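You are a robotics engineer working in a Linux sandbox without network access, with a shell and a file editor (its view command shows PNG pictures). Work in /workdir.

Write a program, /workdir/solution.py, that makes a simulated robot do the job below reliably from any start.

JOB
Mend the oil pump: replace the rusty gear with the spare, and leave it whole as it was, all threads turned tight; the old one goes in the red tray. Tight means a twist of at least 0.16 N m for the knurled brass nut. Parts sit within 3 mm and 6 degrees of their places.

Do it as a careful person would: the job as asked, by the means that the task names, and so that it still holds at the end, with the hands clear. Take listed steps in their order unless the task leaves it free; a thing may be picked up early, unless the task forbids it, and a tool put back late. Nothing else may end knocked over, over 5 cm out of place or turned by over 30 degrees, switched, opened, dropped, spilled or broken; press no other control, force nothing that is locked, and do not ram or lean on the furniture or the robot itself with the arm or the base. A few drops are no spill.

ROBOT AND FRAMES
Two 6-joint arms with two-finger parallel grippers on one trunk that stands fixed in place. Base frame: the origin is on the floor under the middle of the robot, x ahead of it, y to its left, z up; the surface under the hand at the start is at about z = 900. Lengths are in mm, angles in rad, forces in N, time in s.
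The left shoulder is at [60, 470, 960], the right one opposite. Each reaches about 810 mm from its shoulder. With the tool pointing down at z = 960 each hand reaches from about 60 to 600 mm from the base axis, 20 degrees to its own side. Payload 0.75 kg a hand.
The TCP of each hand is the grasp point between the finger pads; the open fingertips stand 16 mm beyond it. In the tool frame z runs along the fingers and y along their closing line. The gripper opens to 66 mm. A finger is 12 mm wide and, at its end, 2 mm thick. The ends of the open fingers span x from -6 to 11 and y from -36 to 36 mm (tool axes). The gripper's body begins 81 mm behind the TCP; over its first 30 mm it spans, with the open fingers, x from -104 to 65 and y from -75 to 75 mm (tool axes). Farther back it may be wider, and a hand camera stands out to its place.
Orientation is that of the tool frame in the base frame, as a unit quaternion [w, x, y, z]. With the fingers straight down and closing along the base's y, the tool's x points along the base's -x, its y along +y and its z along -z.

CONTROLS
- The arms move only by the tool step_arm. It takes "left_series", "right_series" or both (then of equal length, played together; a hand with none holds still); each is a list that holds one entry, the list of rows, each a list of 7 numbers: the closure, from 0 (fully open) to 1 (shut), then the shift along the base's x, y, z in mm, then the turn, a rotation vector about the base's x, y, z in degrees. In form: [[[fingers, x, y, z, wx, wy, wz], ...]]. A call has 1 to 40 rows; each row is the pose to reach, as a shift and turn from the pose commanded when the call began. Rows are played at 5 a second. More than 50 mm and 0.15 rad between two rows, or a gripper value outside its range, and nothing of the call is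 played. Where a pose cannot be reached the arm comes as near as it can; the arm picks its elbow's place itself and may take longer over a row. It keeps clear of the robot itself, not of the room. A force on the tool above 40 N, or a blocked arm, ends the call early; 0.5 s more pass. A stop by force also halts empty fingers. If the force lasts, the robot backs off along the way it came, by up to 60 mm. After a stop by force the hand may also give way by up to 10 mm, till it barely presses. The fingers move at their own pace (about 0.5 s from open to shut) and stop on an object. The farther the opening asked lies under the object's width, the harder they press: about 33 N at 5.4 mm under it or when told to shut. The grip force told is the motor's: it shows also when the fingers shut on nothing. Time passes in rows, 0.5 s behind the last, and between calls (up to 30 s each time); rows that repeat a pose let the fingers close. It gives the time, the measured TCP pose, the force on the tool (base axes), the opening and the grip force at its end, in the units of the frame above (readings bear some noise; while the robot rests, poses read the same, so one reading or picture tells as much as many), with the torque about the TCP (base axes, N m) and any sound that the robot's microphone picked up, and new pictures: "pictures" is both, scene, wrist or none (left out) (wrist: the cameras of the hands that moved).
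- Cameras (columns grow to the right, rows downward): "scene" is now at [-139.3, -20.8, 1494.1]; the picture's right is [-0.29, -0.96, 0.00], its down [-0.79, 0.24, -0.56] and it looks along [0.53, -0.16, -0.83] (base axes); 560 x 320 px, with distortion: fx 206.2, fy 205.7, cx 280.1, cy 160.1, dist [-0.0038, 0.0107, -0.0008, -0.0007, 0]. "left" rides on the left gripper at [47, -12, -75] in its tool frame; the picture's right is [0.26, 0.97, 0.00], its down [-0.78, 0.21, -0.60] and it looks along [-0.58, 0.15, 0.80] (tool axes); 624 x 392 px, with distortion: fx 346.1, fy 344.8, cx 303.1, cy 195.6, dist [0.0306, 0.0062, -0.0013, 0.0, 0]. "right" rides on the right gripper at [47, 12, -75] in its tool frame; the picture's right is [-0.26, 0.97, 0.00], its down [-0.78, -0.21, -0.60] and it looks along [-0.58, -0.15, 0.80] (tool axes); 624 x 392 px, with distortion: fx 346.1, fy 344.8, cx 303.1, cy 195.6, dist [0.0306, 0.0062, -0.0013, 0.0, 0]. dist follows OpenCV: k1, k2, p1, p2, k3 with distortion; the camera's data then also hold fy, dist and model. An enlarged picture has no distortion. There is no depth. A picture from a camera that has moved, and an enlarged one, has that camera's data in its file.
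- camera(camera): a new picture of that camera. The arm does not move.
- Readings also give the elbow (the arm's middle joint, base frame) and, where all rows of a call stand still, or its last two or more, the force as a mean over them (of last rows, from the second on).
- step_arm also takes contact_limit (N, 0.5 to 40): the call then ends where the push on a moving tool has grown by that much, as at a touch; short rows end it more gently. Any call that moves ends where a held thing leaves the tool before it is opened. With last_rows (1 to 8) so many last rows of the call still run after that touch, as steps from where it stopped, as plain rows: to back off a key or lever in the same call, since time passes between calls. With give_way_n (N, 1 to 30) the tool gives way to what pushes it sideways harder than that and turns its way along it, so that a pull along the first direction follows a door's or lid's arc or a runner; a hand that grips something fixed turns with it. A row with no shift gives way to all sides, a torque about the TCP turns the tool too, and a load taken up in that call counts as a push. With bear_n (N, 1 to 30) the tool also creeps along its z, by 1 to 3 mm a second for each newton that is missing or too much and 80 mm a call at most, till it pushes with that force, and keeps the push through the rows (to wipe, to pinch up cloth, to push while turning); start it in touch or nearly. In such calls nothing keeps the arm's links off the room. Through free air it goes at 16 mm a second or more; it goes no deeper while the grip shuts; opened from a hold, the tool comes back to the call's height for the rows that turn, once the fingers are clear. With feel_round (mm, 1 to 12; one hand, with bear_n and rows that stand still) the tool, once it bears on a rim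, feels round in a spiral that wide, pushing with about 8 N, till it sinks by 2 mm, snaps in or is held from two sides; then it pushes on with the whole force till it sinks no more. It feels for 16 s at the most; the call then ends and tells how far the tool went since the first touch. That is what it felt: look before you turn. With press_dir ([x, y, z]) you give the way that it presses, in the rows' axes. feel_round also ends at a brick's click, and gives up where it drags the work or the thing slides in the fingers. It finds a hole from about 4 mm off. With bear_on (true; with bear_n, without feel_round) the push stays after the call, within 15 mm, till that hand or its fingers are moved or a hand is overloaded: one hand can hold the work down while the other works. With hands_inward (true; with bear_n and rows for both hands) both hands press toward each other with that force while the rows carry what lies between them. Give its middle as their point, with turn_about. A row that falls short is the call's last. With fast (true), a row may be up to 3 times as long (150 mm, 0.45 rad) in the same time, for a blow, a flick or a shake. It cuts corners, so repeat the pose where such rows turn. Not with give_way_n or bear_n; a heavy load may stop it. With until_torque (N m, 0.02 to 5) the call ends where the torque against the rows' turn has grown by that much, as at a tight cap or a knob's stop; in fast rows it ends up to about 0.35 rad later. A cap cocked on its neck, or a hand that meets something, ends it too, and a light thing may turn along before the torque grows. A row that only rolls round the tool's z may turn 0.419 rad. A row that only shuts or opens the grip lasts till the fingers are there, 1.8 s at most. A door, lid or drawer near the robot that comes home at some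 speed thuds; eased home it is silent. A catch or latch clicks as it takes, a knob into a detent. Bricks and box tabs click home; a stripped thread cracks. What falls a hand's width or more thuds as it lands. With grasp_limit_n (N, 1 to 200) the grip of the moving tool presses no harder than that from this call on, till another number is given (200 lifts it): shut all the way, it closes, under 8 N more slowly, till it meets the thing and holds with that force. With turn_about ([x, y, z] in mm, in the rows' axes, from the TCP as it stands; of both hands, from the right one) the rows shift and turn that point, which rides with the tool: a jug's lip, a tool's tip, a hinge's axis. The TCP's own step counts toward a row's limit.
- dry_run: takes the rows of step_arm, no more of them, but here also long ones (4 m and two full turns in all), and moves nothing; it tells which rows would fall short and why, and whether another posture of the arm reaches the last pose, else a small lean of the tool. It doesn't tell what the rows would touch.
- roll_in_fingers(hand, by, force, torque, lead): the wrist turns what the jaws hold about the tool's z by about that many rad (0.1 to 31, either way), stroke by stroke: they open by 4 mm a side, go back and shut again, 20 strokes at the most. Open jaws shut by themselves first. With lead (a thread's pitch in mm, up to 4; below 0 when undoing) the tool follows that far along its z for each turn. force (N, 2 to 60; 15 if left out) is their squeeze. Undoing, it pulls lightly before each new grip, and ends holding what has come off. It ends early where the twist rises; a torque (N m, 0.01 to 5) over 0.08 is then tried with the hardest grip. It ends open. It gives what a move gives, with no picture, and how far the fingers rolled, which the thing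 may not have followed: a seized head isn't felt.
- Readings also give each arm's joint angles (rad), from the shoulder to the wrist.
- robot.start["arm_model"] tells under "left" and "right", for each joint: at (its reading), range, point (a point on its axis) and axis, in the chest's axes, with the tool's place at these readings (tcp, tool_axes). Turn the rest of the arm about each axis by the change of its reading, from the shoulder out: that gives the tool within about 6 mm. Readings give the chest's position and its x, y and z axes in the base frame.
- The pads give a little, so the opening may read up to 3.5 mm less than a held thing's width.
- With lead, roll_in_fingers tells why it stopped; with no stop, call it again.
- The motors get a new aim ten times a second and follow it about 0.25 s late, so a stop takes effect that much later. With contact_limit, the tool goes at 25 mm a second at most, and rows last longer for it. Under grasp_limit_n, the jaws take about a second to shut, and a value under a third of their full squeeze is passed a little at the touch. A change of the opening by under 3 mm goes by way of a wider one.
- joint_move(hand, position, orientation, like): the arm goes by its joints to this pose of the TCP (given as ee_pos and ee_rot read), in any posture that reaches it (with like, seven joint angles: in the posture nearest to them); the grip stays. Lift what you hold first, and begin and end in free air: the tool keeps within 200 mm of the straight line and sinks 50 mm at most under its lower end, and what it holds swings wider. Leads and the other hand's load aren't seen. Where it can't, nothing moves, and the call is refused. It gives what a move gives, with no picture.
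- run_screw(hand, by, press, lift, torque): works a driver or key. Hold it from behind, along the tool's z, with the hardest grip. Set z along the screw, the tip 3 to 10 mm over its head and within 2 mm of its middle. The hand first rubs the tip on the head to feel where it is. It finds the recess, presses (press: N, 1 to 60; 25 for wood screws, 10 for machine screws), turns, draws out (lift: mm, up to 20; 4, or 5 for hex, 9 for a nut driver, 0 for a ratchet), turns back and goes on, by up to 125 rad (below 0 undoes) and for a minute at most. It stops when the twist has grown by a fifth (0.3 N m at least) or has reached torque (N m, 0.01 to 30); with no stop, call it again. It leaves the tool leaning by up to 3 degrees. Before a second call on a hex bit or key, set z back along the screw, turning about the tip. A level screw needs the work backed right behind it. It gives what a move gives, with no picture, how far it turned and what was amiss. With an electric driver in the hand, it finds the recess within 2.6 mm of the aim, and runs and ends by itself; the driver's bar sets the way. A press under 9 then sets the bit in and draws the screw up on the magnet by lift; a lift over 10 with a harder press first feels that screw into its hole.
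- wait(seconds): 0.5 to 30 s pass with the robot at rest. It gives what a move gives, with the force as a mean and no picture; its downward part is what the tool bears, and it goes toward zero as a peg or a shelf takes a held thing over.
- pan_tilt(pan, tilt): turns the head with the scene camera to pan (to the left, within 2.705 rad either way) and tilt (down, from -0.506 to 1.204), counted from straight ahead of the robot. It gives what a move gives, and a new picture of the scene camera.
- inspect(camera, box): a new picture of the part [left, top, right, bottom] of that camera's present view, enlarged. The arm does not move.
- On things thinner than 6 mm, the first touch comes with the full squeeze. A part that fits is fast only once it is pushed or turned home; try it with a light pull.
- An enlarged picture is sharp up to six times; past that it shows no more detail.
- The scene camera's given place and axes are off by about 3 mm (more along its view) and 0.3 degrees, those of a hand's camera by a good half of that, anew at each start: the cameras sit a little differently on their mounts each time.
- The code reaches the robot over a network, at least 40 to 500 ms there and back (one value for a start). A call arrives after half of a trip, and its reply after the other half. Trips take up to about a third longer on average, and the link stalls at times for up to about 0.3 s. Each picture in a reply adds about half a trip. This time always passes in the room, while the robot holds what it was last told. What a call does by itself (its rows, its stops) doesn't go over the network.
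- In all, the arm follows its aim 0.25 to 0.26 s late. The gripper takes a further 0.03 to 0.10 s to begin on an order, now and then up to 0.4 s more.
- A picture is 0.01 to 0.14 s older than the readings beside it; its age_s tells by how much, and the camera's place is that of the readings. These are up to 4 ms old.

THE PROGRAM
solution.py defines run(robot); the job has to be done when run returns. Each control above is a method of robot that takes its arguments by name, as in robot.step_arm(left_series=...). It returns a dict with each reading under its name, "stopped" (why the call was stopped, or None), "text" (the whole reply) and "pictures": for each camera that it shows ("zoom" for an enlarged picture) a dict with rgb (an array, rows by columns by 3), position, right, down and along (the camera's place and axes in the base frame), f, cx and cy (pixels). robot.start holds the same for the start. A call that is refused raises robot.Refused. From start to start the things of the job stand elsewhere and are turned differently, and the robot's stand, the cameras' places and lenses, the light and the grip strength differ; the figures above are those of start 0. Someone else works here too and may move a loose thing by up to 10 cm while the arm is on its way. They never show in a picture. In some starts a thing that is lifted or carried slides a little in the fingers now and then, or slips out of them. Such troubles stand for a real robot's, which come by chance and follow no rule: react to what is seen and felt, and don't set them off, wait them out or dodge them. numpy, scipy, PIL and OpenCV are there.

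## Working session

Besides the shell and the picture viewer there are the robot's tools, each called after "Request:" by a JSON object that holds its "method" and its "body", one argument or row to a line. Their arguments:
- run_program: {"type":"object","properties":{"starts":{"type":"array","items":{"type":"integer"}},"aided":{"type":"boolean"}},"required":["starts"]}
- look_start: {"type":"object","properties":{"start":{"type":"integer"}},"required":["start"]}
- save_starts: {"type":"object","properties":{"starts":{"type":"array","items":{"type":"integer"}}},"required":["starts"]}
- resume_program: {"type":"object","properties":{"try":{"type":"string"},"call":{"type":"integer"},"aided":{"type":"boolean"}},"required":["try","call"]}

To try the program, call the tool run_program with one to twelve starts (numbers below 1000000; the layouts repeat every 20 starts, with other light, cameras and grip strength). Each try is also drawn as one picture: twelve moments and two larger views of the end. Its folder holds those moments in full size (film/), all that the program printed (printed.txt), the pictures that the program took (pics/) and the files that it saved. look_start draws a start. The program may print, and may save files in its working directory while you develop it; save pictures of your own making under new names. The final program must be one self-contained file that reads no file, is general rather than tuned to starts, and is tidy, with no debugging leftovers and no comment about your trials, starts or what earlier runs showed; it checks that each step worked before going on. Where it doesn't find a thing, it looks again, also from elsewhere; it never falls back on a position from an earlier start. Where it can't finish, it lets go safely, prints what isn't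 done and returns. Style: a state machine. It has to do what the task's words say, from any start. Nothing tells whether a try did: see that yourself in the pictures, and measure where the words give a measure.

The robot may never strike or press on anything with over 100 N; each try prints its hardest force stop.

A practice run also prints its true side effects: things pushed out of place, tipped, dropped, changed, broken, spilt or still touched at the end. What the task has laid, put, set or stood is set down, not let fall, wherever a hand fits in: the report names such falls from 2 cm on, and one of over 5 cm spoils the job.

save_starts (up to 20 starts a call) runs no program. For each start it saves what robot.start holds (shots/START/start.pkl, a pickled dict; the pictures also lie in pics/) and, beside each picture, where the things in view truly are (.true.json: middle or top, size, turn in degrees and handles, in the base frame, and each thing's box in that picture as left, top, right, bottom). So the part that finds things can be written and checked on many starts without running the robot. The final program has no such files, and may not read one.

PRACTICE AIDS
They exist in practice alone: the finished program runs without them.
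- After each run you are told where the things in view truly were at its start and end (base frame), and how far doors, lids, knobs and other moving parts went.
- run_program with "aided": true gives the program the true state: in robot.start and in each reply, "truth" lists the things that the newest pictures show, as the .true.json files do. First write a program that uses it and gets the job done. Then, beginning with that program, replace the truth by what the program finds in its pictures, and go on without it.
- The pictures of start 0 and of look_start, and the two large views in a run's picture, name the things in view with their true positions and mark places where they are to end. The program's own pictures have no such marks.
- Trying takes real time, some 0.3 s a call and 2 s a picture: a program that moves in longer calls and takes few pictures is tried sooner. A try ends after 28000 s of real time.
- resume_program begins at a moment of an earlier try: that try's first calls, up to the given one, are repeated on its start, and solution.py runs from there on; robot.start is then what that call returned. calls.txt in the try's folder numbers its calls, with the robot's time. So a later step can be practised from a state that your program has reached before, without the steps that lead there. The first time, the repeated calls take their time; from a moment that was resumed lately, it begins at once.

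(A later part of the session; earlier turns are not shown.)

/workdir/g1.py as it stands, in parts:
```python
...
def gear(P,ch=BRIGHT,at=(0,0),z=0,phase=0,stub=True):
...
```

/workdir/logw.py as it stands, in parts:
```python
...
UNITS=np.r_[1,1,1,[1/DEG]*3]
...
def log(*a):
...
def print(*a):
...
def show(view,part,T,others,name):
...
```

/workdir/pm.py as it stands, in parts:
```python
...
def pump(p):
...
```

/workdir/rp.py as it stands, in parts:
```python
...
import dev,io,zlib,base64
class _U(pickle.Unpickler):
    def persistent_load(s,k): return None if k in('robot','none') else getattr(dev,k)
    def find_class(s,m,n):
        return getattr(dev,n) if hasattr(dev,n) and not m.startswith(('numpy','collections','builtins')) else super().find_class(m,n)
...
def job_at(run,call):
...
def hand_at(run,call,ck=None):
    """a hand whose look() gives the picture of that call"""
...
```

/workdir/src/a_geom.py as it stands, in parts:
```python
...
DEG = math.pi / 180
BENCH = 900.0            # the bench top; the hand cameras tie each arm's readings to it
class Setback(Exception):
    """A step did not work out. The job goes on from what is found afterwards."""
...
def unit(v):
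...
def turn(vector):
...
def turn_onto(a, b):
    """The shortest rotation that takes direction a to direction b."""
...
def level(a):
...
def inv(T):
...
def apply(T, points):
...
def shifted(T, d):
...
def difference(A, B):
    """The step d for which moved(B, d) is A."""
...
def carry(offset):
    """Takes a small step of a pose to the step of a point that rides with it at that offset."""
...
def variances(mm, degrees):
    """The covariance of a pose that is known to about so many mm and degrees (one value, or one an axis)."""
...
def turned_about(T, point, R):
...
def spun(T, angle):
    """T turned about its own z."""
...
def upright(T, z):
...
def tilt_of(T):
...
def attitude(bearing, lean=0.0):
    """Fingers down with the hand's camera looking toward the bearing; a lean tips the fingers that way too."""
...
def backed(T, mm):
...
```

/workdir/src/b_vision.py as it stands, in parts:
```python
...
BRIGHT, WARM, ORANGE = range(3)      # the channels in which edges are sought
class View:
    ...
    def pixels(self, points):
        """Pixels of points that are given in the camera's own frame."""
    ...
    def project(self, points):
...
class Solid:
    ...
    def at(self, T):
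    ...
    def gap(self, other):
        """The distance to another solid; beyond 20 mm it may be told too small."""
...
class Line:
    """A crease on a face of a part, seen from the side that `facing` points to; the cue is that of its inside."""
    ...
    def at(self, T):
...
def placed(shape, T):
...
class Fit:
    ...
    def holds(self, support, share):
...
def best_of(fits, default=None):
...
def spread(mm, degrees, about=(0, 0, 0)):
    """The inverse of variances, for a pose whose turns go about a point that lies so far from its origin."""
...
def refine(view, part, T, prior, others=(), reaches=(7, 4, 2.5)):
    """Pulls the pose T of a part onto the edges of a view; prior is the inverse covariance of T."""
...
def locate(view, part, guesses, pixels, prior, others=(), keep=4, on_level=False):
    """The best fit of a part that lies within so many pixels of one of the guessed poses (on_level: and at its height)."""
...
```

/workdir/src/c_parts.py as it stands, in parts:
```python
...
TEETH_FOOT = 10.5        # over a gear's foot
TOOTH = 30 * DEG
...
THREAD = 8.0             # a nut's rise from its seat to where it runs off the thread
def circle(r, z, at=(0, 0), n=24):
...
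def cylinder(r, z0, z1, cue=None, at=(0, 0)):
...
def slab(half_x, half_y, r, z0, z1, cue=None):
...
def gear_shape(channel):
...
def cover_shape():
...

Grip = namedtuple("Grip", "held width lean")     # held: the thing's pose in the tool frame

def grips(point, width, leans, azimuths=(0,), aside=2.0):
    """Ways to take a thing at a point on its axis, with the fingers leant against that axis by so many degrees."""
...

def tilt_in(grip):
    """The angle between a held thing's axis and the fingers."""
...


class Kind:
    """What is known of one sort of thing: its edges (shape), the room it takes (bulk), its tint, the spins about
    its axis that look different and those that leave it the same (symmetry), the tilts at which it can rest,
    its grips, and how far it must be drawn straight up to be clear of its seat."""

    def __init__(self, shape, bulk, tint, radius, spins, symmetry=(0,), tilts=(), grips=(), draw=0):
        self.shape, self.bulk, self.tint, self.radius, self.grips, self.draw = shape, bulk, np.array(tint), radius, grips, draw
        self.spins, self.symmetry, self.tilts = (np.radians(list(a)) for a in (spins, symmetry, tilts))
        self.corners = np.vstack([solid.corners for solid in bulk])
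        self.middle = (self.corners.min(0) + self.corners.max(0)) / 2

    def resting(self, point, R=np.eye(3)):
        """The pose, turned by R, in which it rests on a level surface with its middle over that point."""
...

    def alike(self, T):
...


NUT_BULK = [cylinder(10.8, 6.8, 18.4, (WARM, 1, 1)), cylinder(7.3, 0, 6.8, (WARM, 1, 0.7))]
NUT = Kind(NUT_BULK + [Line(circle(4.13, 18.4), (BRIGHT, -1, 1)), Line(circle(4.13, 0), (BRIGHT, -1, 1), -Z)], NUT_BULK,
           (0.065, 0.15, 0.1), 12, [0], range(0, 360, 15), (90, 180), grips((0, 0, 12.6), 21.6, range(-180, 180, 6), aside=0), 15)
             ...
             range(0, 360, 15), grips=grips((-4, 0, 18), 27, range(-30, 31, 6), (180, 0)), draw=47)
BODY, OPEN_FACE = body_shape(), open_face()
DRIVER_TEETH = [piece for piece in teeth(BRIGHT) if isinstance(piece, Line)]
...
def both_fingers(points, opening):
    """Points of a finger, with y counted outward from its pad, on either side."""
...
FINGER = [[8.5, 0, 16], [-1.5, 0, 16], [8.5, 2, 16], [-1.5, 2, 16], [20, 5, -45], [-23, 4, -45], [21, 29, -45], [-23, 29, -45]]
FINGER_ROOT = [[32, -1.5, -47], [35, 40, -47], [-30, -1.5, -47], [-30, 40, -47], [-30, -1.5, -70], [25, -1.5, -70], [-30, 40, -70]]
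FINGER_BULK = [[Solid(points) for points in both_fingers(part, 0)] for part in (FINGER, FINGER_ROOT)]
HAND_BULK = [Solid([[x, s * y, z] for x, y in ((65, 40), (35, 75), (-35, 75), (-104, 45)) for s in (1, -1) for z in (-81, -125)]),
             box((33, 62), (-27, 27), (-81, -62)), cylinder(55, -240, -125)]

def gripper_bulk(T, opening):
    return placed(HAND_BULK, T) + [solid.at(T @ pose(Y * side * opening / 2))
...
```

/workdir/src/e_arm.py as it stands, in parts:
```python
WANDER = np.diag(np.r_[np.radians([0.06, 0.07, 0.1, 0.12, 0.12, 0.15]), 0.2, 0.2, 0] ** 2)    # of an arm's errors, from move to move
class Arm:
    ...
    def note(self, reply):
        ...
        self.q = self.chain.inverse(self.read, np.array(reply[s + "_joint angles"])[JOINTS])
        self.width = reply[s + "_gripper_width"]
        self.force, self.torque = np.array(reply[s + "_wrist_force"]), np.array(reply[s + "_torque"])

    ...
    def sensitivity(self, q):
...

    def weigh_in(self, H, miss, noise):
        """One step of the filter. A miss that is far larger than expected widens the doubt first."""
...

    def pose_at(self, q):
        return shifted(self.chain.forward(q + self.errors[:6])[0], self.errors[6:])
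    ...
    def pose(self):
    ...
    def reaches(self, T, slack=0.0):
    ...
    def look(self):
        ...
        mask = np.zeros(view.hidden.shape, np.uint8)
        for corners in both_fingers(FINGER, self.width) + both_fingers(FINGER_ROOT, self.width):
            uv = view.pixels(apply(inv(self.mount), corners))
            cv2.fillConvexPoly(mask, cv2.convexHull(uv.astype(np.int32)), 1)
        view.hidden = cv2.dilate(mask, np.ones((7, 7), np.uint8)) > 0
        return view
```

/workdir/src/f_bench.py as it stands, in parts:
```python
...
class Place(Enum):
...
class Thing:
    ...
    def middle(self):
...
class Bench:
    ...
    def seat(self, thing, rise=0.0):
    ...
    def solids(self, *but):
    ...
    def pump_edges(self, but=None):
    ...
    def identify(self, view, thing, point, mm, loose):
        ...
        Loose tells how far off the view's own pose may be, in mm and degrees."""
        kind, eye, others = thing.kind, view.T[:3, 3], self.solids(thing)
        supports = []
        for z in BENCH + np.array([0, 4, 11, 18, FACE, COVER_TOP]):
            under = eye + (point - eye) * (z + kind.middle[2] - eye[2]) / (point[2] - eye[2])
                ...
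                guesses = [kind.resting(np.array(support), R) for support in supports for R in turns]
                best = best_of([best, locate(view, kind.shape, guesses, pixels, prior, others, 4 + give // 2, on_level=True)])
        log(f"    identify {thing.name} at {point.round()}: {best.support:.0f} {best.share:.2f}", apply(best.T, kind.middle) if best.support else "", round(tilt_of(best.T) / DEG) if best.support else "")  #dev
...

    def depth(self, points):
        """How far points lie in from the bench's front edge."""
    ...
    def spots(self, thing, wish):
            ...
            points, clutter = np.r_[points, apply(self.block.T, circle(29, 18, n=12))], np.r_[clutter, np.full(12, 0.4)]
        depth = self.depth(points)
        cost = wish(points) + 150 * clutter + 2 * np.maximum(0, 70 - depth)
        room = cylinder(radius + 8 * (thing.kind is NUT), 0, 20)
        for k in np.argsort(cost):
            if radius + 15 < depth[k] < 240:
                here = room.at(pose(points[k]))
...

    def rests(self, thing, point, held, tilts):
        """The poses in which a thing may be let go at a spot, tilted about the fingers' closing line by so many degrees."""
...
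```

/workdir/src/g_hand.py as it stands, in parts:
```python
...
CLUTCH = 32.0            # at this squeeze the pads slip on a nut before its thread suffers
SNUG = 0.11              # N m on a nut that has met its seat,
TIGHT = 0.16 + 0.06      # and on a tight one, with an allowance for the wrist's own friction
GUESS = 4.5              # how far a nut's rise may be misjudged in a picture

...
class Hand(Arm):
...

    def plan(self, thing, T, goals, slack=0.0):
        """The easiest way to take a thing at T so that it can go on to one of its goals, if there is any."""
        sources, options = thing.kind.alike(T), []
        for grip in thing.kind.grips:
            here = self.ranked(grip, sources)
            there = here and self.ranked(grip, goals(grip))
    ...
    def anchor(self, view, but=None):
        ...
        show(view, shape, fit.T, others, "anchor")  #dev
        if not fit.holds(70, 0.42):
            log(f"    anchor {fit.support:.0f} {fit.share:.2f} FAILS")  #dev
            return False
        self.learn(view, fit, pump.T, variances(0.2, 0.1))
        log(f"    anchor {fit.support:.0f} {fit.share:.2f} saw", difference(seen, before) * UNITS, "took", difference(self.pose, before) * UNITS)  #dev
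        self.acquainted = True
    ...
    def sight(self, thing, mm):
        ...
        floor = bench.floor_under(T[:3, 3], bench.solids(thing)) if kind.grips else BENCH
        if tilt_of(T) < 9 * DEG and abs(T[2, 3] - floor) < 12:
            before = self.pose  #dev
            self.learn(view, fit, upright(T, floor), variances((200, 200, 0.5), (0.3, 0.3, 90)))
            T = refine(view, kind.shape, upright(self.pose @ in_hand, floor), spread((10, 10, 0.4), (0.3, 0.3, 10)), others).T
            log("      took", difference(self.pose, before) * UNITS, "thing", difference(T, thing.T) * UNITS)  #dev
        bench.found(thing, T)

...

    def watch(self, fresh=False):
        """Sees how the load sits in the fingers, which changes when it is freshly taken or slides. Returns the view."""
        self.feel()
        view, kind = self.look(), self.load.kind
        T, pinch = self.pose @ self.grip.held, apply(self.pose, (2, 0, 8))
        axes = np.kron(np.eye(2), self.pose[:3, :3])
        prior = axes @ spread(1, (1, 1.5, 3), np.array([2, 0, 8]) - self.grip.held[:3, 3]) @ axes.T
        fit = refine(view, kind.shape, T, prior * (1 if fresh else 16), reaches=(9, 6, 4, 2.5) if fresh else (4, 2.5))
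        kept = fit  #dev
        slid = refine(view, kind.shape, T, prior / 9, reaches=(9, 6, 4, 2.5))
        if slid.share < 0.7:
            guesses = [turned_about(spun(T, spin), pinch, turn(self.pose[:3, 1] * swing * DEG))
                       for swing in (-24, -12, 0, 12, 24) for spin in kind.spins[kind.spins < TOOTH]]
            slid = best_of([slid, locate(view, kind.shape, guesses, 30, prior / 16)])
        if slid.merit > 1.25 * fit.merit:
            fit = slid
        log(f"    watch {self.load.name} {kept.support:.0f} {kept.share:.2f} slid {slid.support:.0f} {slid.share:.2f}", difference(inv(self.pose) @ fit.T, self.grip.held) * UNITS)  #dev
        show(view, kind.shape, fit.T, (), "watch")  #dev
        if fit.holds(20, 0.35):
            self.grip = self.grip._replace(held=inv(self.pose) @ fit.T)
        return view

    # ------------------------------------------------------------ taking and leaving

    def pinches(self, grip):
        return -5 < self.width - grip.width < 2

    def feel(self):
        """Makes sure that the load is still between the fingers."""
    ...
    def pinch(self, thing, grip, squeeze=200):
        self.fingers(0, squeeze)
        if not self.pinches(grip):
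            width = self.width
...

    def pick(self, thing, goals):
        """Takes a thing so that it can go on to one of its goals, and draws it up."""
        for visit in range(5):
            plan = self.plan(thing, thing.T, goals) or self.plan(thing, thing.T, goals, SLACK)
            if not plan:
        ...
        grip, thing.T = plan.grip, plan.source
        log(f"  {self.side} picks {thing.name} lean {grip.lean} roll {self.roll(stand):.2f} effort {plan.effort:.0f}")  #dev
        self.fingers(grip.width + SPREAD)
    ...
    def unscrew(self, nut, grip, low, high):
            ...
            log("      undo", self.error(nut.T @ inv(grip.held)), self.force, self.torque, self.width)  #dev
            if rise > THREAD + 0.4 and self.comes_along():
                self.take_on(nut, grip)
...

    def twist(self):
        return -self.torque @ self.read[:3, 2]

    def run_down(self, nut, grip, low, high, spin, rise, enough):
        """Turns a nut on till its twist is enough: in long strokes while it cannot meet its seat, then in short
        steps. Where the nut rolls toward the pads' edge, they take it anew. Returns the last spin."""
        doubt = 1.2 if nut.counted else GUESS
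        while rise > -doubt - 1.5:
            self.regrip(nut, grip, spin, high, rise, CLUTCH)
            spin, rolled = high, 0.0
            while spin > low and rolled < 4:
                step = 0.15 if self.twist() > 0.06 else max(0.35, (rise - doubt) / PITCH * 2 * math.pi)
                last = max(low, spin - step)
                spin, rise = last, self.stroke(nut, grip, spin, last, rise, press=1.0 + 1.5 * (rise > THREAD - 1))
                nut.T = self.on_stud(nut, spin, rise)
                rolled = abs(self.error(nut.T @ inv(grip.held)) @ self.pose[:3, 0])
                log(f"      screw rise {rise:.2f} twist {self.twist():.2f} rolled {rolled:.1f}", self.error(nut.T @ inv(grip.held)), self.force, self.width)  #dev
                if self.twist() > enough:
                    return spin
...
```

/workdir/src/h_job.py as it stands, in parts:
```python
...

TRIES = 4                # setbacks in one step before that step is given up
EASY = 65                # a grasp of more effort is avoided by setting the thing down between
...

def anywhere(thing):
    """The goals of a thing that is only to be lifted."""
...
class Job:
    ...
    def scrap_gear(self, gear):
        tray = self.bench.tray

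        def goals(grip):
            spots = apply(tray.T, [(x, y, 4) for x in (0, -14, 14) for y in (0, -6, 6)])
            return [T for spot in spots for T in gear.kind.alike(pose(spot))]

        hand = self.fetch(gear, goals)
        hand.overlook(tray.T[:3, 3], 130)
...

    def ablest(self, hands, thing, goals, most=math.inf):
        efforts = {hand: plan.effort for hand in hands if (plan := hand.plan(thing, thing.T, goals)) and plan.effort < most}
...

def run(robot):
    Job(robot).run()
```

```bash
cd /workdir && cp -r src src_v2 && cat > mc.py <<'E'
# random falls: how many leave a thing that no hand can take
from rp import *
import time,re
rng=np.random.default_rng(int(sys.argv[2]) if len(sys.argv)>2 else 0)
def states(run):
    return [(int(l.split()[0]),' '.join(l.split()[3:6])) for l in open(f'runs/{run}/log.txt') if '==' in l]
def fall(b,th,a,c,tilts,scatter):
    S=b.solids(th)
    for _ in range(200):
        p=a+(c-a)*rng.random()+np.r_[rng.normal(0,scatter,2),0]
        R=turn(level(rng.random()*6.28)*rng.choice(tilts)*DEG)@turn(Z*rng.random()*6.28)
        floor=b.floor_under(p,S); 
        if floor>BENCH+55: continue
        p[2]=floor+(1.5 if abs(floor-BENCH-44.5)<.1 else 0); d=level(rng.random()*6.28)
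        hit=False
        for k in range(25):
            q=p+d*1.5*k
            if abs(b.floor_under(q,S)-floor)>.5: break
            T=th.kind.resting(q,R)
            if min(x.gap(s) for x in placed(th.kind.bulk,shifted(T,Z*.5)) for s in S)>.05:
                return T,hit
            hit=True
def cases(what,n):
    for i in range(n):
        run='015_start%d'%rng.choice([0,1,3,4,5,6]); st=states(run)
        key={'rusty':'SCRAP_GEAR','spare':'FIT_GEAR','nut':'UNDO_NUT nut %d'%rng.integers(1,5)}[what]
        call=next(c for c,s in st if s.startswith(key)); job=job_at(run,call); b=job.bench
        th={'rusty':b.rusty,'spare':b.spare}.get(what) or b.nuts[int(key[-1])-1]
        th.place=Place.UNKNOWN
        a=b.seat(th)[:3,3]
        c=b.tray.T[:3,3] if what=='rusty' else b.spare.T[:3,3] if what=='spare' else b.pump.T[:3,3]+[-30,-140,0]
        r=fall(b,th,a,c,[0,90,90,90,180] if what=='nut' else [0,40,40,90,126,126,180],20)
        if r:
            b.found(th,r[0])
            if th.place is Place.LOOSE: yield run,job,th,r[1]
if __name__=='__main__':
    what=sys.argv[1]; res=Counter(); t0=time.time()
    def face(r,z,w): return [Grip(pose((2,0,7.6))@inv(pose((r,0,z),np.c_[np.cross(s*Z,-X),s*Z,-X])),w,90) for s in (1,-1)]
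    extra={'face':face(2,9.2,18.4)} if what=='nut' else {'face':face(17,19.45,17.9),'stub':[g._replace(held=shifted(g.held,Z*6)) for g in grips((0,0,5),13.8,range(150,211,10))]}
    def ok(job,th,gs,spread,margin):
        S=job.bench.solids(th)
        for h in job.hands:
            for g in gs:
                for e,T in h.ranked(g,th.kind.alike(th.T)):
                    G=T@inv(g.held)
                    if all(h.clearance(gripper_bulk(backed(G,mm),g.width+spread),S)>margin for mm in (0,22,45)) and h.reaches(G) and h.reaches(shifted(G,Z*th.kind.draw)): return True
        return False
    for run,job,th,hit in cases(what,150):
        if time.time()-t0>500: break
        if ok(job,th,th.kind.grips,15,2.5): res['plain']+=1; continue
        r=tuple(k for k,gs in {'tight':th.kind.grips,**extra}.items() if ok(job,th,gs,7,.7)); res[r]+=1
        if not r: print(run,round(tilt_of(th.T)/DEG),hit,apply(inv(job.bench.pump.T),th.middle).round(),th.middle.round(),flush=True)
    print(what,res)
E
(python mc.py rusty > v/mc_r.txt; python mc.py nut > v/mc_n.txt) & python mc.py spare > v/mc_s.txt; wait; cat v/mc_?.txt
```

```text
015_start6 180 True [109. -20.   9.] [ 346. -154.  909.]
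015_start5 90 True [90. 25. 22.] [ 339. -121.  922.]
015_start5 90 True [109.   8.  11.] [ 318. -135.  911.]
015_start1 180 False [114.  -1.   9.] [ 431. -231.  909.]
015_start0 90 True [107. -35.  11.] [ 422. -217.  911.]
015_start1 90 True [18. 28. 64.] [ 480. -144.  964.]
015_start6 90 True [111.  -3.  11.] [ 362. -159.  911.]
015_start0 90 False [-10.  29.  64.] [450. -87. 964.]
015_start5 180 False [-2. 27. 62.] [363. -32. 962.]
015_start3 180 False [168. -22.   9.] [ 279. -283.  909.]
015_start5 90 True [-7. 28. 64.] [366. -27. 964.]
015_start3 90 False [106.  54.  11.] [ 372. -255.  911.]
015_start3 180 False [153.   6.   9.] [ 310. -280.  909.]
015_start3 180 False [110.  18.   9.] [ 338. -244.  909.]
015_start1 180 True [ 22. -61.  20.] [ 392. -129.  920.]
015_start5 180 False [34. 20. 62.] [347. -65. 962.]
015_start4 90 False [110.  34.  11.] [ 403. -244.  911.]
015_start4 180 False [-21. -36.  62.] [ 331. -115.  962.]
015_start3 90 False [111. -37.  11.] [ 286. -225.  911.]
015_start6 90 True [113.  -7.  11.] [ 359. -161.  911.]
015_start3 90 False [90. 33. 22.] [ 359. -232.  922.]
015_start1 90 True [72. 50. 22.] [ 490. -201.  922.]
015_start1 180 True [127. -20.   9.] [ 411. -241.  909.]
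015_start6 180 True [103. -78.   9.] [ 290. -138.  909.]
015_start1 180 True [76.  3. 34.] [ 443. -196.  934.]
015_start3 90 False [79.  7. 36.] [ 339. -212.  936.]
015_start5 180 True [71. 51. 20.] [ 369. -109.  920.]
015_start3 180 False [75. 63. 20.] [ 392. -230.  920.]
015_start1 180 False [23. 45. 62.] [ 496. -153.  962.]
015_start4 180 False [114. -58.   9.] [ 311. -249.  909.]
015_start1 180 False [110. -33.   9.] [ 401. -221.  909.]
015_start5 0 False [ 81. -26.  20.] [ 291. -100.  920.]
015_start3 90 True [46. 15. 64.] [ 358. -184.  964.]
015_start4 180 True [132.  -3.   9.] [ 366. -267.  909.]
015_start4 180 False [20. 31. 62.] [ 398. -154.  962.]
015_start5 180 True [76. 34. 20.] [ 350. -110.  920.]
015_start3 180 False [127.  41.   9.] [ 352. -269.  909.]
015_start6 180 False [ 80. -53.  20.] [ 319. -120.  920.]
015_start3 180 False [25. 43. 62.] [ 392. -175.  962.]
015_start1 180 False [ 85. -62.  20.] [ 378. -190.  920.]
015_start0 90 True [ 41. -18.  64.] [ 419. -148.  964.]
015_start0 90 False [110.  14.  11.] [ 471. -205.  911.]
015_start6 180 True [107. -48.   9.] [ 319. -147.  909.]
015_start3 180 False [86. 37. 20.] [ 364. -230.  920.]
015_start5 180 False [156.  25.   9.] [ 322. -185.  909.]
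015_start4 180 False [94. 29. 20.] [ 398. -229.  920.]
015_start0 180 True [-73. -49.  20.] [357. -48. 920.]
015_start6 180 False [133.  12.   9.] [ 374. -183.  909.]
015_start5 180 True [114.  27.   9.] [ 335. -144.  909.]
015_start0 90 True [74. 45. 22.] [ 490. -162.  922.]
015_start1 90 False [ 77. -37.  22.] [ 404. -188.  922.]
015_start4 90 False [107. -42.  11.] [ 327. -243.  911.]
015_start3 180 False [-57. -15.  62.] [370. -78. 962.]
015_start4 180 True [117.  32.   9.] [ 400. -251.  909.]
015_start5 90 True [ 41. -12.  64.] [315. -65. 964.]
015_start0 180 False [49. 12. 62.] [ 451. -148.  962.]
015_start6 180 False [-64. -27.  62.] [369.  18. 962.]
nut Counter({(): 57, 'plain': 55, ('face',): 19, ('tight',): 15, ('tight', 'face'): 4})
015_start0 90 False [-65.  91.  20.] [493. -16. 920.]
015_start1 180 False [-207.  105.   24.] [602.  60. 924.]
rusty Counter({'plain': 106, ('tight', 'face'): 3, ('face',): 3, ('tight', 'stub'): 2, (): 2, ('stub',): 1, ('face', 'stub'): 1, ('tight',): 1})
spare Counter({'plain': 144, ('tight', 'face'): 2, ('tight', 'face', 'stub'): 2, ('face',): 1, ('tight', 'stub'): 1})
```

```bash
cd /workdir && cat sub.py; python - <<'E'
import pickle,numpy as np
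for s in (0,1,3,4,5,6):
    L=pickle.load(open(f'runs/015_start{s}/log.pkl','rb'))
    for side in('right','left'):
        g=[(r[side+'_gripper_force'],k.get('grasp_limit_n')) for n,k,r in L if side+'_series' in k and k.get('grasp_limit_n') and k[side+'_series'][0][0][0]==1]
        print(s,side,{l:np.round(np.percentile([a for a,b in g if b==l],[0,50,100]),1).tolist() for l in {b for a,b in g}},end=' ')
    print()
E
cat > t10.py <<'E'
# false pump fits: the pump is assumed somewhere else
from rp import *
rng=np.random.default_rng(1); out=[]
for s in (0,1,3,5):
    run=f'015_start{s}'
    calls=[int(l.split()[0]) for l in open(f'runs/{run}/log.txt') if ' anchor ' in l]
    for c in rng.choice(calls,12):
        job,h=hand_at(run,int(c)); b=job.bench; view=h.look(); shape,things=b.pump_edges(); 
        for mm in (35,70):
            T=spun(shifted(b.pump.T,level(rng.random()*6.3)*mm),rng.normal(0,.2)); prior=spread(3,1,h.pose[:3,3]-T[:3,3])
            f=best_of([refine(view,shape,T,prior,(),(7,4,3,2)),locate(view,shape,[T],12,prior)])
            g=locate(view,shape,[spun(T,a*DEG) for a in (-4,0,4)],50,prior/16,(),6)
            out.append((f.support,f.share,g.support,g.share,np.linalg.norm(g.T[:3,3]-b.pump.T[:3,3])))
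o=np.array(out); w=o[o[:,4]>10]; print(len(o),len(w)); print(np.percentile(w,[50,90,100],axis=0)); print(w[np.argsort(-w[:,3])[:6]])
E
python t10.py
```

```text
def sub(f,a,b,n=1):
    f='/workdir/src/'+f if '/' not in f else f
    s=open(f).read(); assert s.count(a)>=1,(f,a); assert n==0 or s.count(a)==1,('many',f,a); open(f,'w').write(s.replace(a,b))
def between(f,a,b,new):
    f='/workdir/src/'+f if '/' not in f else f
    s=open(f).read(); i=s.index(a); j=s.index(b,i+1) if b else len(s); open(f,'w').write(s[:i]+new+s[j:])
0 right {200: [32.2, 33.0, 33.8], 32.0: [32.3, 33.0, 33.5]} 0 left {200: [33.1, 33.1, 33.1]} 
1 right {200: [20.4, 26.0, 26.9], 32.0: [25.1, 26.0, 26.5]} 1 left {200: [25.8, 26.2, 26.6]} 
3 right {200: [32.1, 33.0, 33.6], 32.0: [32.2, 33.1, 33.4]} 3 left {200: [32.6, 32.8, 32.9]} 
4 right {200: [32.0, 33.0, 33.5], 32.0: [32.6, 33.0, 33.5]} 4 left {200: [33.0, 33.0, 33.0]} 
5 right {200: [32.3, 33.0, 33.8]} 5 left {200: [32.4, 33.0, 33.1]} 
6 right {200: [29.3, 30.0, 30.8], 32.0: [29.1, 30.0, 30.7]} 6 left {200: [23.6, 30.0, 30.2]} 
96 94
[[ 32.33   0.1   52.92   0.17  54.19]
 [ 51.55   0.16  88.99   0.31  79.85]
 [ 73.99   0.26 117.47   0.49 102.65]]
[[ 31.94   0.14  77.17   0.49  31.82]
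 [ 19.26   0.1   53.49   0.35  79.9 ]
 [ 19.27   0.09  80.3    0.35  82.26]
 [ 16.69   0.08  47.84   0.35 102.65]
 [ 73.99   0.26  91.15   0.34  24.55]
 [ 19.66   0.07  61.08   0.33  67.86]]
```

```bash
cd /workdir && python - <<'E'
from sub import *
# ---- parts
between('c_parts.py','Grip = namedtuple','def tilt_in','''Grip = namedtuple("Grip", "held width opening lean")     # held: the thing's pose in the tool frame


def grips(point, width, leans, azimuths=(0,), aside=2.0):
    """Ways to take a thing at a point on its axis, with the fingers leant against that axis by so many degrees."""
    return [Grip(pose((2.5 if lean else aside, 0, 7.6 + min(2.4, 4.8 * abs(math.sin(lean * DEG)))))
                 @ inv(pose(point, attitude(azimuth * DEG, lean * DEG))), width, width + 15, lean)
            for lean in leans for azimuth in azimuths]


def rough_grips(bulk, point):
    """Shallow grips that close on a thing obliquely or end to end, with little room to spare. They only serve
    to get it out of a corner."""
    corners, found = np.vstack([solid.corners for solid in bulk]) - point, []
    for oblique, lean in itertools.product(range(-90, 91, 30), range(-180, 180, 30)):
        R = turn(X * oblique * DEG) @ attitude(0, lean * DEG)
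        low, high = (f(corners @ R[:, 1]) for f in (np.min, np.max))
        if abs(oblique) < 90 or lean == 90:
            found.append(Grip(pose((3, 0, 11)) @ inv(pose(point + R[:, 1] * (low + high) / 2, R)), None, high - low + 8, 0))
    return found


''')
sub('c_parts.py','''    its grips, and how far it must be drawn straight up to be clear of its seat."""

    def __init__(self, shape, bulk, tint, radius, spins, symmetry=(0,), tilts=(), grips=(), draw=0):
        self.shape, self.bulk, self.tint, self.radius, self.grips, self.draw = shape, bulk, np.array(tint), radius, grips, draw
        self.spins, self.symmetry, self.tilts = (np.radians(list(a)) for a in (spins, symmetry, tilts))
''','''    its grips and rough grips, and how far it must be drawn straight up to be clear of its seat."""

    def __init__(self, shape, bulk, tint, radius, spins, symmetry=(0,), tilts=(), grips=(), rough=(), draw=0):
        self.shape, self.bulk, self.tint, self.radius = shape, bulk, np.array(tint), radius
        self.spins, self.symmetry, self.tilts = (np.radians(list(a)) for a in (spins, symmetry, tilts))
        self.grips, self.rough, self.draw = grips, rough, draw
''')
between('c_parts.py','NUT = Kind(','BODY, OPEN_FACE','''NUT_GRIPS = grips((0, 0, 12.6), 21.6, range(-114, 115, 6), aside=0) + grips((0, 0, 7), 21.6, range(120, 241, 6))
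NUT = Kind(NUT_BULK + [Line(circle(4.13, 18.4), (BRIGHT, -1, 1)), Line(circle(4.13, 0), (BRIGHT, -1, 1), -Z)], NUT_BULK,
           (0.065, 0.15, 0.1), 12, [0], range(0, 360, 15), (90, 180), NUT_GRIPS, rough_grips(NUT_BULK, Z * 10.5), 15)
GEAR_BULK = [cylinder(20.5, TEETH_FOOT, 28.4), cylinder(6.9, 0, 48)]
GEAR_GRIPS = grips((0, 0, 41), 13.8, range(-72, 73, 8)) + grips((0, 0, 19.5), 41, range(100, 261, 10))
SPARE, RUSTY = (Kind(gear_shape(channel), GEAR_BULK, tint, 22, (0, 10, 20), range(0, 360, 30), (40, 90, 124, 180),
                     GEAR_GRIPS, rough_grips(GEAR_BULK, Z * 19.5), 33)
                for channel, tint in ((BRIGHT, (-0.015, 0, 0.13)), (ORANGE, (0.17, 0.11, 0.08))))
COVER = Kind(cover_shape(), [slab(65, 49, 13, 0, 7), slab(32, 13.5, 13, 7, 21.5)], (-0.02, -0.02, 0.19), 52,
             range(0, 360, 15), tilts=(10, 24), grips=grips((-4, 0, 18), 27, range(-30, 31, 6), (180, 0)), draw=47)
''')
E
grep -n "SPREAD\|grip.width" src/*.py
```

```text
src/g_hand.py:6:SPREAD = 15.0            # the fingers open so much wider than the thing
src/g_hand.py:44:                all(self.clearance(gripper_bulk(backed(G, mm), grip.width + SPREAD), solids) > 2.5 - slack / 2 for mm in (0, 22, STANDOFF)))
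src/g_hand.py:229:        return -5 < self.width - grip.width < 2
src/g_hand.py:234:        if self.width < self.grip.width - 6:
src/g_hand.py:243:            self.fingers(grip.width + SPREAD)
src/g_hand.py:258:        self.fingers(self.grip.width + SPREAD)
src/g_hand.py:271:            self.fingers(plan.grip.width + SPREAD)
src/g_hand.py:278:        self.fingers(grip.width + SPREAD)
src/g_hand.py:412:        self.fingers(grip.width + SPREAD - 3)
src/g_hand.py:423:        self.fingers(grip.width + SPREAD - 3)
src/g_hand.py:502:        self.fingers(grip.width + SPREAD - 3)
src/h_job.py:222:                    hand.fingers(hand.width + SPREAD)
```

```bash
cd /workdir && python - <<'E'
from sub import *
sub('c_parts.py','''Grip = namedtuple("Grip", "held width opening lean")     # held: the thing's pose in the tool frame
''','''# held: the thing's pose in the tool frame; the fingers come with that opening, and shut to between least and most
Grip = namedtuple("Grip", "held least most opening lean")
''')
sub('c_parts.py','''width, width + 15, lean)''','''width - 5, width + 2, width + 15, lean)''')
sub('c_parts.py','''None, high - low + 8, 0))''','''8, high - low + 3, high - low + 8, 0))''')
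sub('c_parts.py','''range(100, 261, 10))''','''range(70, 291, 10))''')
between('c_parts.py','def gripper_bulk',None,'''def finger_bulk(T, opening):
    return [solid.at(T @ pose(Y * side * opening / 2)) for pair in FINGER_BULK for solid, side in zip(pair, (1, -1))]


def gripper_bulk(T, opening):
    return placed(HAND_BULK, T) + finger_bulk(T, opening)
''')
# ---- arm
sub('e_arm.py','''        self.width = reply[s + "_gripper_width"]
''','''        self.width, self.squeeze = reply[s + "_gripper_width"], reply[s + "_gripper_force"]
''')
between('e_arm.py','    def weigh_in','    def pose_at','''    def weigh_in(self, H, miss, noise, gate=math.inf):
        """One step of the filter. A miss that is far larger than expected widens the doubt first; past the gate
        it is not believed. Tells whether it is."""
        surprise = miss @ np.linalg.solve(H @ self.doubt @ H.T + noise, miss)
        self.surprise = surprise  #dev
        if surprise > gate:
            return False
        self.doubt = self.doubt + WANDER * np.clip(surprise / 8 - 2, 0, 50)
        gain = self.doubt @ H.T @ np.linalg.inv(H @ self.doubt @ H.T + noise)
        self.errors, self.doubt = self.errors + gain @ miss, self.doubt - gain @ H @ self.doubt
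        return True

    def learn(self, view, fit, T, leeway, gate=math.inf):
        """The view shows at fit.T a thing that should be at T, to within the covariance leeway. Corrects the errors
        and the view's pose, and tells whether that is believed."""
        H = carry(fit.T[:3, 3] - self.pose[:3, 3]) @ self.sensitivity(self.q)
        believed = self.weigh_in(H, difference(T, fit.T), 4 * np.linalg.inv(fit.information + spread(50, 30)) + leeway, gate)
        view.T = self.pose @ self.mount
        return believed

''')
sub('e_arm.py','''        for corners in both_fingers(FINGER, self.width) + both_fingers(FINGER_ROOT, self.width):
            uv = view.pixels(apply(inv(self.mount), corners))
            cv2.fillConvexPoly(mask, cv2.convexHull(uv.astype(np.int32)), 1)
''','''        for solid in finger_bulk(self.pose, self.width):
            cv2.fillConvexPoly(mask, cv2.convexHull(view.project(solid.corners).astype(np.int32)), 1)
''')
# ---- bench
sub('f_bench.py','''        kind, eye, others = thing.kind, view.T[:3, 3], self.solids(thing)
        supports = []
''','''        kind, eye = thing.kind, view.T[:3, 3]
        shape, things = self.pump_edges() if thing is self.pump and thing.T is not None else (kind.shape, [thing])
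        others, supports = self.solids(*things), []
''')
sub('f_bench.py','''locate(view, kind.shape, guesses, pixels, prior, others, 4 + give''','''locate(view, shape, guesses, pixels, prior, others, 4 + give''')
sub('f_bench.py','''    def depth(self, points):''','''    def inset(self, points):''')
sub('f_bench.py','''        depth = self.depth(points)
        cost = wish(points) + 150 * clutter + 2 * np.maximum(0, 70 - depth)''','''        inset = self.inset(points)
        cost = wish(points) + 150 * clutter + 2 * np.maximum(0, 70 - inset)''')
sub('f_bench.py','< depth[k] < 240','< inset[k] < 240')
between('f_bench.py','    def rests(self',None,'''    def rests(self, thing, points, tilts):
        """The goals of a thing that is to be let go at one of the points, tilted by so many degrees. Of the ways
        to turn it about its own axis, they take that which keeps the fingers steepest."""
        kind, solids = thing.kind, self.solids(thing)

        def roomy(T):
            return self.inset(apply(T, kind.corners)).min() > 12 and all(kind.bulk[0].at(T).gap(solid) > 15 for solid in solids)

        def goals(grip):
            R = attitude(0) @ grip.held[:3, :3]
            out = unit(R[:, 2] * [1, 1, 0] + 1e-3 * X)
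            turns = [turn(Z * yaw * DEG) @ turn_onto(R[:, 2], math.sin(tilt * DEG) * out + math.cos(tilt * DEG) * Z) @ R
                     for tilt in tilts for yaw in range(0, 360, 15)]
            poses = [kind.resting(point, R) for point in points for R in turns]
            return list(filter(roomy, poses)) if kind is COVER else poses

        return goals
''')
# ---- hand
g='g_hand.py'
sub(g,'''SPREAD = 15.0            # the fingers open so much wider than the thing
CLUTCH = 32.0 ''','''CLUTCH = 30.0 ''')
sub(g,'''SNUG = 0.11              # N m on a nut that has met its seat,
TIGHT = 0.16 + 0.06      # and on a tight one, with an allowance for the wrist's own friction
''','''SNUG, TIGHT = 0.11, 0.16  # N m on a nut that has met its seat, and on a tight one
''')
sub(g,'''grip.width + SPREAD), solids) > 2.5 - slack / 2''','''grip.opening), solids) > 2.5 - slack / 3''')
sub(g,'''    def plan(self, thing, T, goals, slack=0.0):
        """The easiest way to take a thing at T so that it can go on to one of its goals, if there is any."""
        sources, options = thing.kind.alike(T), []
        for grip in thing.kind.grips:
''','''    def plan(self, thing, T, goals, slack=0.0, rough=False):
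        """The easiest way to take a thing at T so that it can go on to one of its goals, if there is any."""
        sources, options = thing.kind.alike(T), []
        for grip in thing.kind.rough if rough else thing.kind.grips:
''')
sub(g,'''        if not fit.holds(70, 0.42):
''','''        if not (fit.holds(70, 0.5) or (fit.holds(40, 0.33) and math.dist(fit.T[:3, 3], pump.T[:3, 3]) < 8)):
''')
sub(g,'''anchor {fit.support:.0f} {fit.share:.2f} saw"''','''anchor {fit.support:.0f} {fit.share:.2f} s{self.surprise:.0f} saw"''')
between(g,'''        if tilt_of(T) < 9 * DEG and abs(T[2, 3] - floor) < 12:''','''        bench.found(thing, T)''','''        before = self.pose  #dev
        if tilt_of(T) < 9 * DEG and self.learn(view, fit, upright(T, floor), variances((200, 200, 0.5), (0.3, 0.3, 90)), 40):
            T = refine(view, kind.shape, upright(self.pose @ in_hand, floor), spread((10, 10, 0.4), (0.3, 0.3, 10)), others).T
        log(f"      s{self.surprise:.0f} took", difference(self.pose, before) * UNITS, "thing", difference(T, thing.T) * UNITS)  #dev
''')
between(g,'    def watch(self','    # ------------------------------------------------------------ taking','''    def watch(self, fresh=False):
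        """Sees how the load sits in the fingers, which changes when it is freshly taken or slides. Returns the view."""
        self.feel()
        masked, kind = self.look(), self.load.kind
        view, fingers = copy.copy(masked), finger_bulk(self.pose, self.width)
        view.hidden = np.zeros_like(masked.hidden)
        T, pinch = self.pose @ self.grip.held, apply(self.pose, (2, 0, 8))
        axes = np.kron(np.eye(2), self.pose[:3, :3])
        prior = axes @ spread(1, (1, 1.5, 3), np.array([2, 0, 8]) - self.grip.held[:3, 3]) @ axes.T
        fit = refine(view, kind.shape, T, prior * (1 if fresh else 16), fingers, (9, 6, 4, 2.5) if fresh else (4, 2.5))
        kept = fit  #dev
        slid = refine(view, kind.shape, T, prior / 9, fingers, (9, 6, 4, 2.5))
        if slid.share < 0.7:
            guesses = [turned_about(spun(T, spin), pinch, turn(self.pose[:3, 1] * swing * DEG))
                       for swing in (-24, -12, 0, 12, 24) for spin in kind.spins[kind.spins < TOOTH]]
            slid = best_of([slid, locate(view, kind.shape, guesses, 30, prior / 16, fingers)])
        if slid.merit > 1.25 * fit.merit:
            fit = slid
        log(f"    watch {self.load.name} {kept.support:.0f} {kept.share:.2f} slid {slid.support:.0f} {slid.share:.2f}", difference(inv(self.pose) @ fit.T, self.grip.held) * UNITS)  #dev
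        show(view, kind.shape, fit.T, fingers, "watch")  #dev
        if fit.holds(20, 0.3):
            self.grip = self.grip._replace(held=inv(self.pose) @ fit.T)
        return masked

''')
between(g,'    def pinches','    def feel','')
sub(g,'self.width < self.grip.width - 6','self.width < self.grip.least - 1')
sub(g,'if not self.pinches(grip):','if not grip.least < self.width < grip.most:')
sub(g,'grip.width + SPREAD - 3','grip.opening - 3',0)
sub(g,'grip.width + SPREAD','grip.opening',0)
sub(g,'def pick(self, thing, goals):','def pick(self, thing, goals, rough=False):')
sub(g,'self.plan(thing, thing.T, goals) or self.plan(thing, thing.T, goals, SLACK)','self.plan(thing, thing.T, goals, 0, rough) or self.plan(thing, thing.T, goals, SLACK, rough)')
sub(g,'lean {grip.lean} roll','lean {grip.lean}{\' ROUGH\' * rough} roll')
sub(g,'if rise > THREAD + 0.4 and','if rise > THREAD - 1 and')
between(g,'    def twist(self)','    def run_down','''    def twist(self):
        return -self.torque @ self.read[:3, 2]

    def twisted(self, enough):
        """Whether the nut takes that twist, with as much to spare for the wrist's friction as the pads can give.
        A reading that says so is checked against a second."""
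        if enough == TIGHT:
            enough = np.clip(0.009 * self.squeeze, TIGHT + 0.03, TIGHT + 0.07)
        first = self.twist()
        if first > enough:
            self.note(self.robot.wait(seconds=0.5))
            log(f"      again {self.twist():.2f}")  #dev
        return first + self.twist() > 2 * enough

''')
sub(g,'if self.twist() > enough:','if self.twisted(enough):')
# ---- job
j='h_job.py'
between(j,'TRIES = 4','def anywhere','''TRIES = 6                # setbacks in one step before that step is given up
EASY = 65                # a grasp of more effort is avoided by setting the thing down between
UPRIGHT = (0,), (7, -7)  # tilts at which a thing is set down to stand: straight, or else nearly so


def postures(thing):
    """The tilts at which a thing may be set down, the most upright first."""
    return *UPRIGHT, *((tilt, tilt + 10) for tilt in np.degrees(thing.kind.tilts))


''')
between(j,'''        tray = self.bench.tray

''','''        hand = self.fetch(gear''','''        tray = self.bench.tray
        tilts = {0, min(np.degrees([0, *gear.kind.tilts]), key=lambda tilt: abs(tilt * DEG - tilt_of(gear.T)))}

        def goals(grip):
            return self.bench.rests(gear, apply(tray.T, [(x, y, 4) for x in (0, -14, 14) for y in (0, -6, 6)]), tilts)(grip)

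''')
sub(j,'hand.fingers(hand.width + SPREAD)','hand.fingers(hand.width + 12)')
between(j,'    def ablest(self','def run(robot)','''    def ablest(self, hands, thing, goals, most=math.inf, rough=False):
        plans = {hand: hand.plan(thing, thing.T, goals, SLACK * rough, rough) for hand in hands}
        efforts = {hand: plan.effort for hand, plan in plans.items() if plan and plan.effort < most}
        return min(efforts, key=efforts.get, default=None)

    def fetch(self, thing, goals, hands=None):
        """Gets a thing into one of the hands, held so that it can go to one of its goals. Returns that hand."""
        hands = hands or self.hands
        for _ in range(8):
            holder = self.holder(thing)
            if holder in hands and holder.goal_for(goals) is not None:
                return self.ready(holder)
            hand = None if holder else self.ablest(hands, thing, goals, EASY)
            if not hand and self.relay(thing, goals, hands):
                continue
            if not holder and (hand := hand or self.ablest(hands, thing, goals)):
                self.take(hand, thing, goals, for_pump=thing is not self.bench.rusty)
            else:
                self.put_aside(thing)
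        raise Setback(f"the {thing.name} cannot be brought into a fit grip")

    def take(self, hand, thing, goals, rough=False, for_pump=False):
        self.ready(hand)
        if for_pump or self.bench.over_pump(thing.middle):
            self.acquaint(hand)
        hand.pick(thing, goals, rough)

    def relay(self, thing, goals, hands):
        """Stands a thing up where one of the hands can take it better. Tells whether it has found such a place."""
        holder = self.holder(thing)
        giver = holder or self.ablest(self.hands, thing, anywhere(thing))
        grips = sorted(thing.kind.grips, key=tilt_in) if giver else []
        taker = next((hand for grip in grips for hand in hands if hand.choose(thing, grip, goals(grip)) is not None), None)
        if not taker:
            return False

        def wish(points):
            farther = np.max([np.linalg.norm(points - hand.chain.shoulder, axis=1) for hand in (giver, taker)], 0)
            return 2 * farther.clip(430) + 0.1 * np.linalg.norm(points - thing.middle, axis=1)

        for tilts in UPRIGHT:
            for spot in itertools.islice(self.bench.spots(thing, wish), 25 if tilt_of(thing.T) < 60 * DEG else 3):
                rests = self.bench.rests(thing, [spot], tilts)
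                given = holder.goal_for(rests) is not None if holder else giver.plan(thing, thing.T, rests)
                if given and (thing.kind is COVER or self.eases(taker, thing, spot, goals)):
                    log(f"  relay {thing.name} {giver.side} -> {taker.side} at {spot} tilts {tilts}")  #dev
                    if not holder:
                        self.take(giver, thing, rests)
                    self.ready(giver).put(rests)
                    return True
        return False

    def eases(self, hand, thing, spot, goals):
        """Whether a hand would take a thing from a spot clearly more easily than it can now."""
        then = hand.plan(thing, thing.kind.resting(spot), goals)
        now = then and not self.holder(thing) and hand.plan(thing, thing.T, goals)
        return bool(then) and (not now or then.effort < now.effort - 15)

    def put_aside(self, thing):
        """Sets a thing down in the open, as nearly upright as a hand can manage."""
        if not self.holder(thing):
            hand = self.ablest(self.hands, thing, anywhere(thing))
            if hand:
                ways = (rests for tilts in postures(thing) for rests in itertools.islice(self.parking(hand, thing, tilts), 0, 60, 20)
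                        if tilt_of(thing.T) > 30 * DEG and hand.plan(thing, thing.T, rests))
                self.take(hand, thing, next(ways, anywhere(thing)))
            elif hand := self.ablest(self.hands, thing, anywhere(thing), rough=True):
                self.take(hand, thing, anywhere(thing), rough=True)
            else:
                self.ready(self.nearest(thing.middle)).reconsider(thing)
                raise Setback(f"no hand can take the {thing.name} as it lies")
        self.park(self.holder(thing))

    def parking(self, hand, thing, tilts):
        """The goals at each free spot of the bench between the pump and that arm."""
        def wish(points):
            out = np.linalg.norm(points - hand.chain.shoulder, axis=1)
            return np.linalg.norm(points - self.bench.pump.T[:3, 3], axis=1) + 2 * np.abs(out - out.clip(280, 440))

        return (self.bench.rests(thing, [spot], tilts) for spot in self.bench.spots(thing, wish))

    def park(self, hand):
        thing = hand.load
        for tilts in postures(thing):
            for rests in itertools.islice(self.parking(hand, thing, tilts), 200):
                if hand.choose(thing, hand.grip, rests(hand.grip)) is not None:
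                    log(f"  park {thing.name} at {rests(hand.grip)[0][:3, 3].round()} tilts {tilts}")  #dev
                    return self.ready(hand).put(rests)
        raise Setback(f"there is no room to set the {thing.name} down")


''')
sub(j,'''                self.ready(self.nearest(thing.middle)).reconsider(thing)
''','''                hand = self.ready(self.nearest(thing.middle))
                hand.overlook(thing.middle, 90)
                hand.sight(thing, 20)
''')
E
cat > t11.py <<'E'
# replay of the watch pictures with the new occlusion
from rp import *
import re
out=[]
dev.log=lambda *a: out.append(' '.join(str(x) for x in a))
for s in (0,3,6):
    run=f'015_start{s}'; prev=None
    for l in open(f'runs/{run}/log.txt'):
        if ' picks ' in l or ' sweep ' in l: lean=int(l.split('lean')[1].split()[0]); prev=None
        m=re.match(r'\s*(\d+)\s+\S+\s+watch (nut \d|cover|spare|rusty gear) (.*)',l)
        if not m or not m[2].startswith(sys.argv[1]): continue
        job,h=hand_at(run,int(m[1])); th=next(t for t in job.bench.things if t.name==m[2])
        h.load=th; h.grip=prev or next(g for g in th.kind.grips if g.lean==lean); g0=next(g for g in th.kind.grips if g.lean==lean)
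        h.watch(prev is None); prev=h.grip
        print(s,m[1],lean,re.sub(r' +',' ',m[3])[:22],'->',re.sub(r' +',' ',out[-1].split(m[2])[1]).split('[')[0],(difference(h.grip.held,g0.held)*UNITS).round(1))
E
sed -i 's/^class _U(pickle.Unpickler):/def _G(*a): return Grip(*a) if len(a)==5 else Grip(a[0],a[1]-5,a[1]+2,a[1]+15,a[2])\nclass _GG:\n    def __new__(c,*a): return _G(*a)\nclass _U(pickle.Unpickler):/; s/^    def find_class(s,m,n):/    def find_class(s,m,n):\n        if n=="Grip": return _GG/' rp.py; python t11.py nut | cut -c1-130 | head -70
```

```text
0 63 0 3 0.08 slid 28 0.87 [- ->  47 0.81 slid 47 0.81  [-0.8 -0.4 -0.6  0.   0.4  0.4]
0 65 0 29 0.86 slid 27 0.84 [ ->  48 0.82 slid 48 0.80  [-0.9 -0.4 -0.6  0.   0.4  0.4]Traceback (most recent call last):
  File "/workdir/t11.py", line 12, in <module>
    job,h=hand_at(run,int(m[1])); th=next(t for t in job.bench.things if t.name==m[2])
          ~~~~~~~^^^^^^^^^^^^^^^
  File "/workdir/rp.py", line 21, in hand_at
    L,o=_P[run]; _,n,k,last,cam,f=o[call]; job=job_at(run,ck or call); h=next(h for h in job.hands if h.side==cam)
                                               ~~~~~~^^^^^^^^^^^^^^^^
  File "/workdir/rp.py", line 15, in job_at
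    b,_,_=pickle.loads(zlib.decompress(base64.b64decode(open(f'{d}/ck_{n}.b64').read()))); return _U(io.BytesIO(b)).load()
                                                                                                  ~~~~~~~~~~~~~~~~~~~~~~^^
TypeError: Grip.__new__() missing 2 required positional arguments: 'opening' and 'lean'
```

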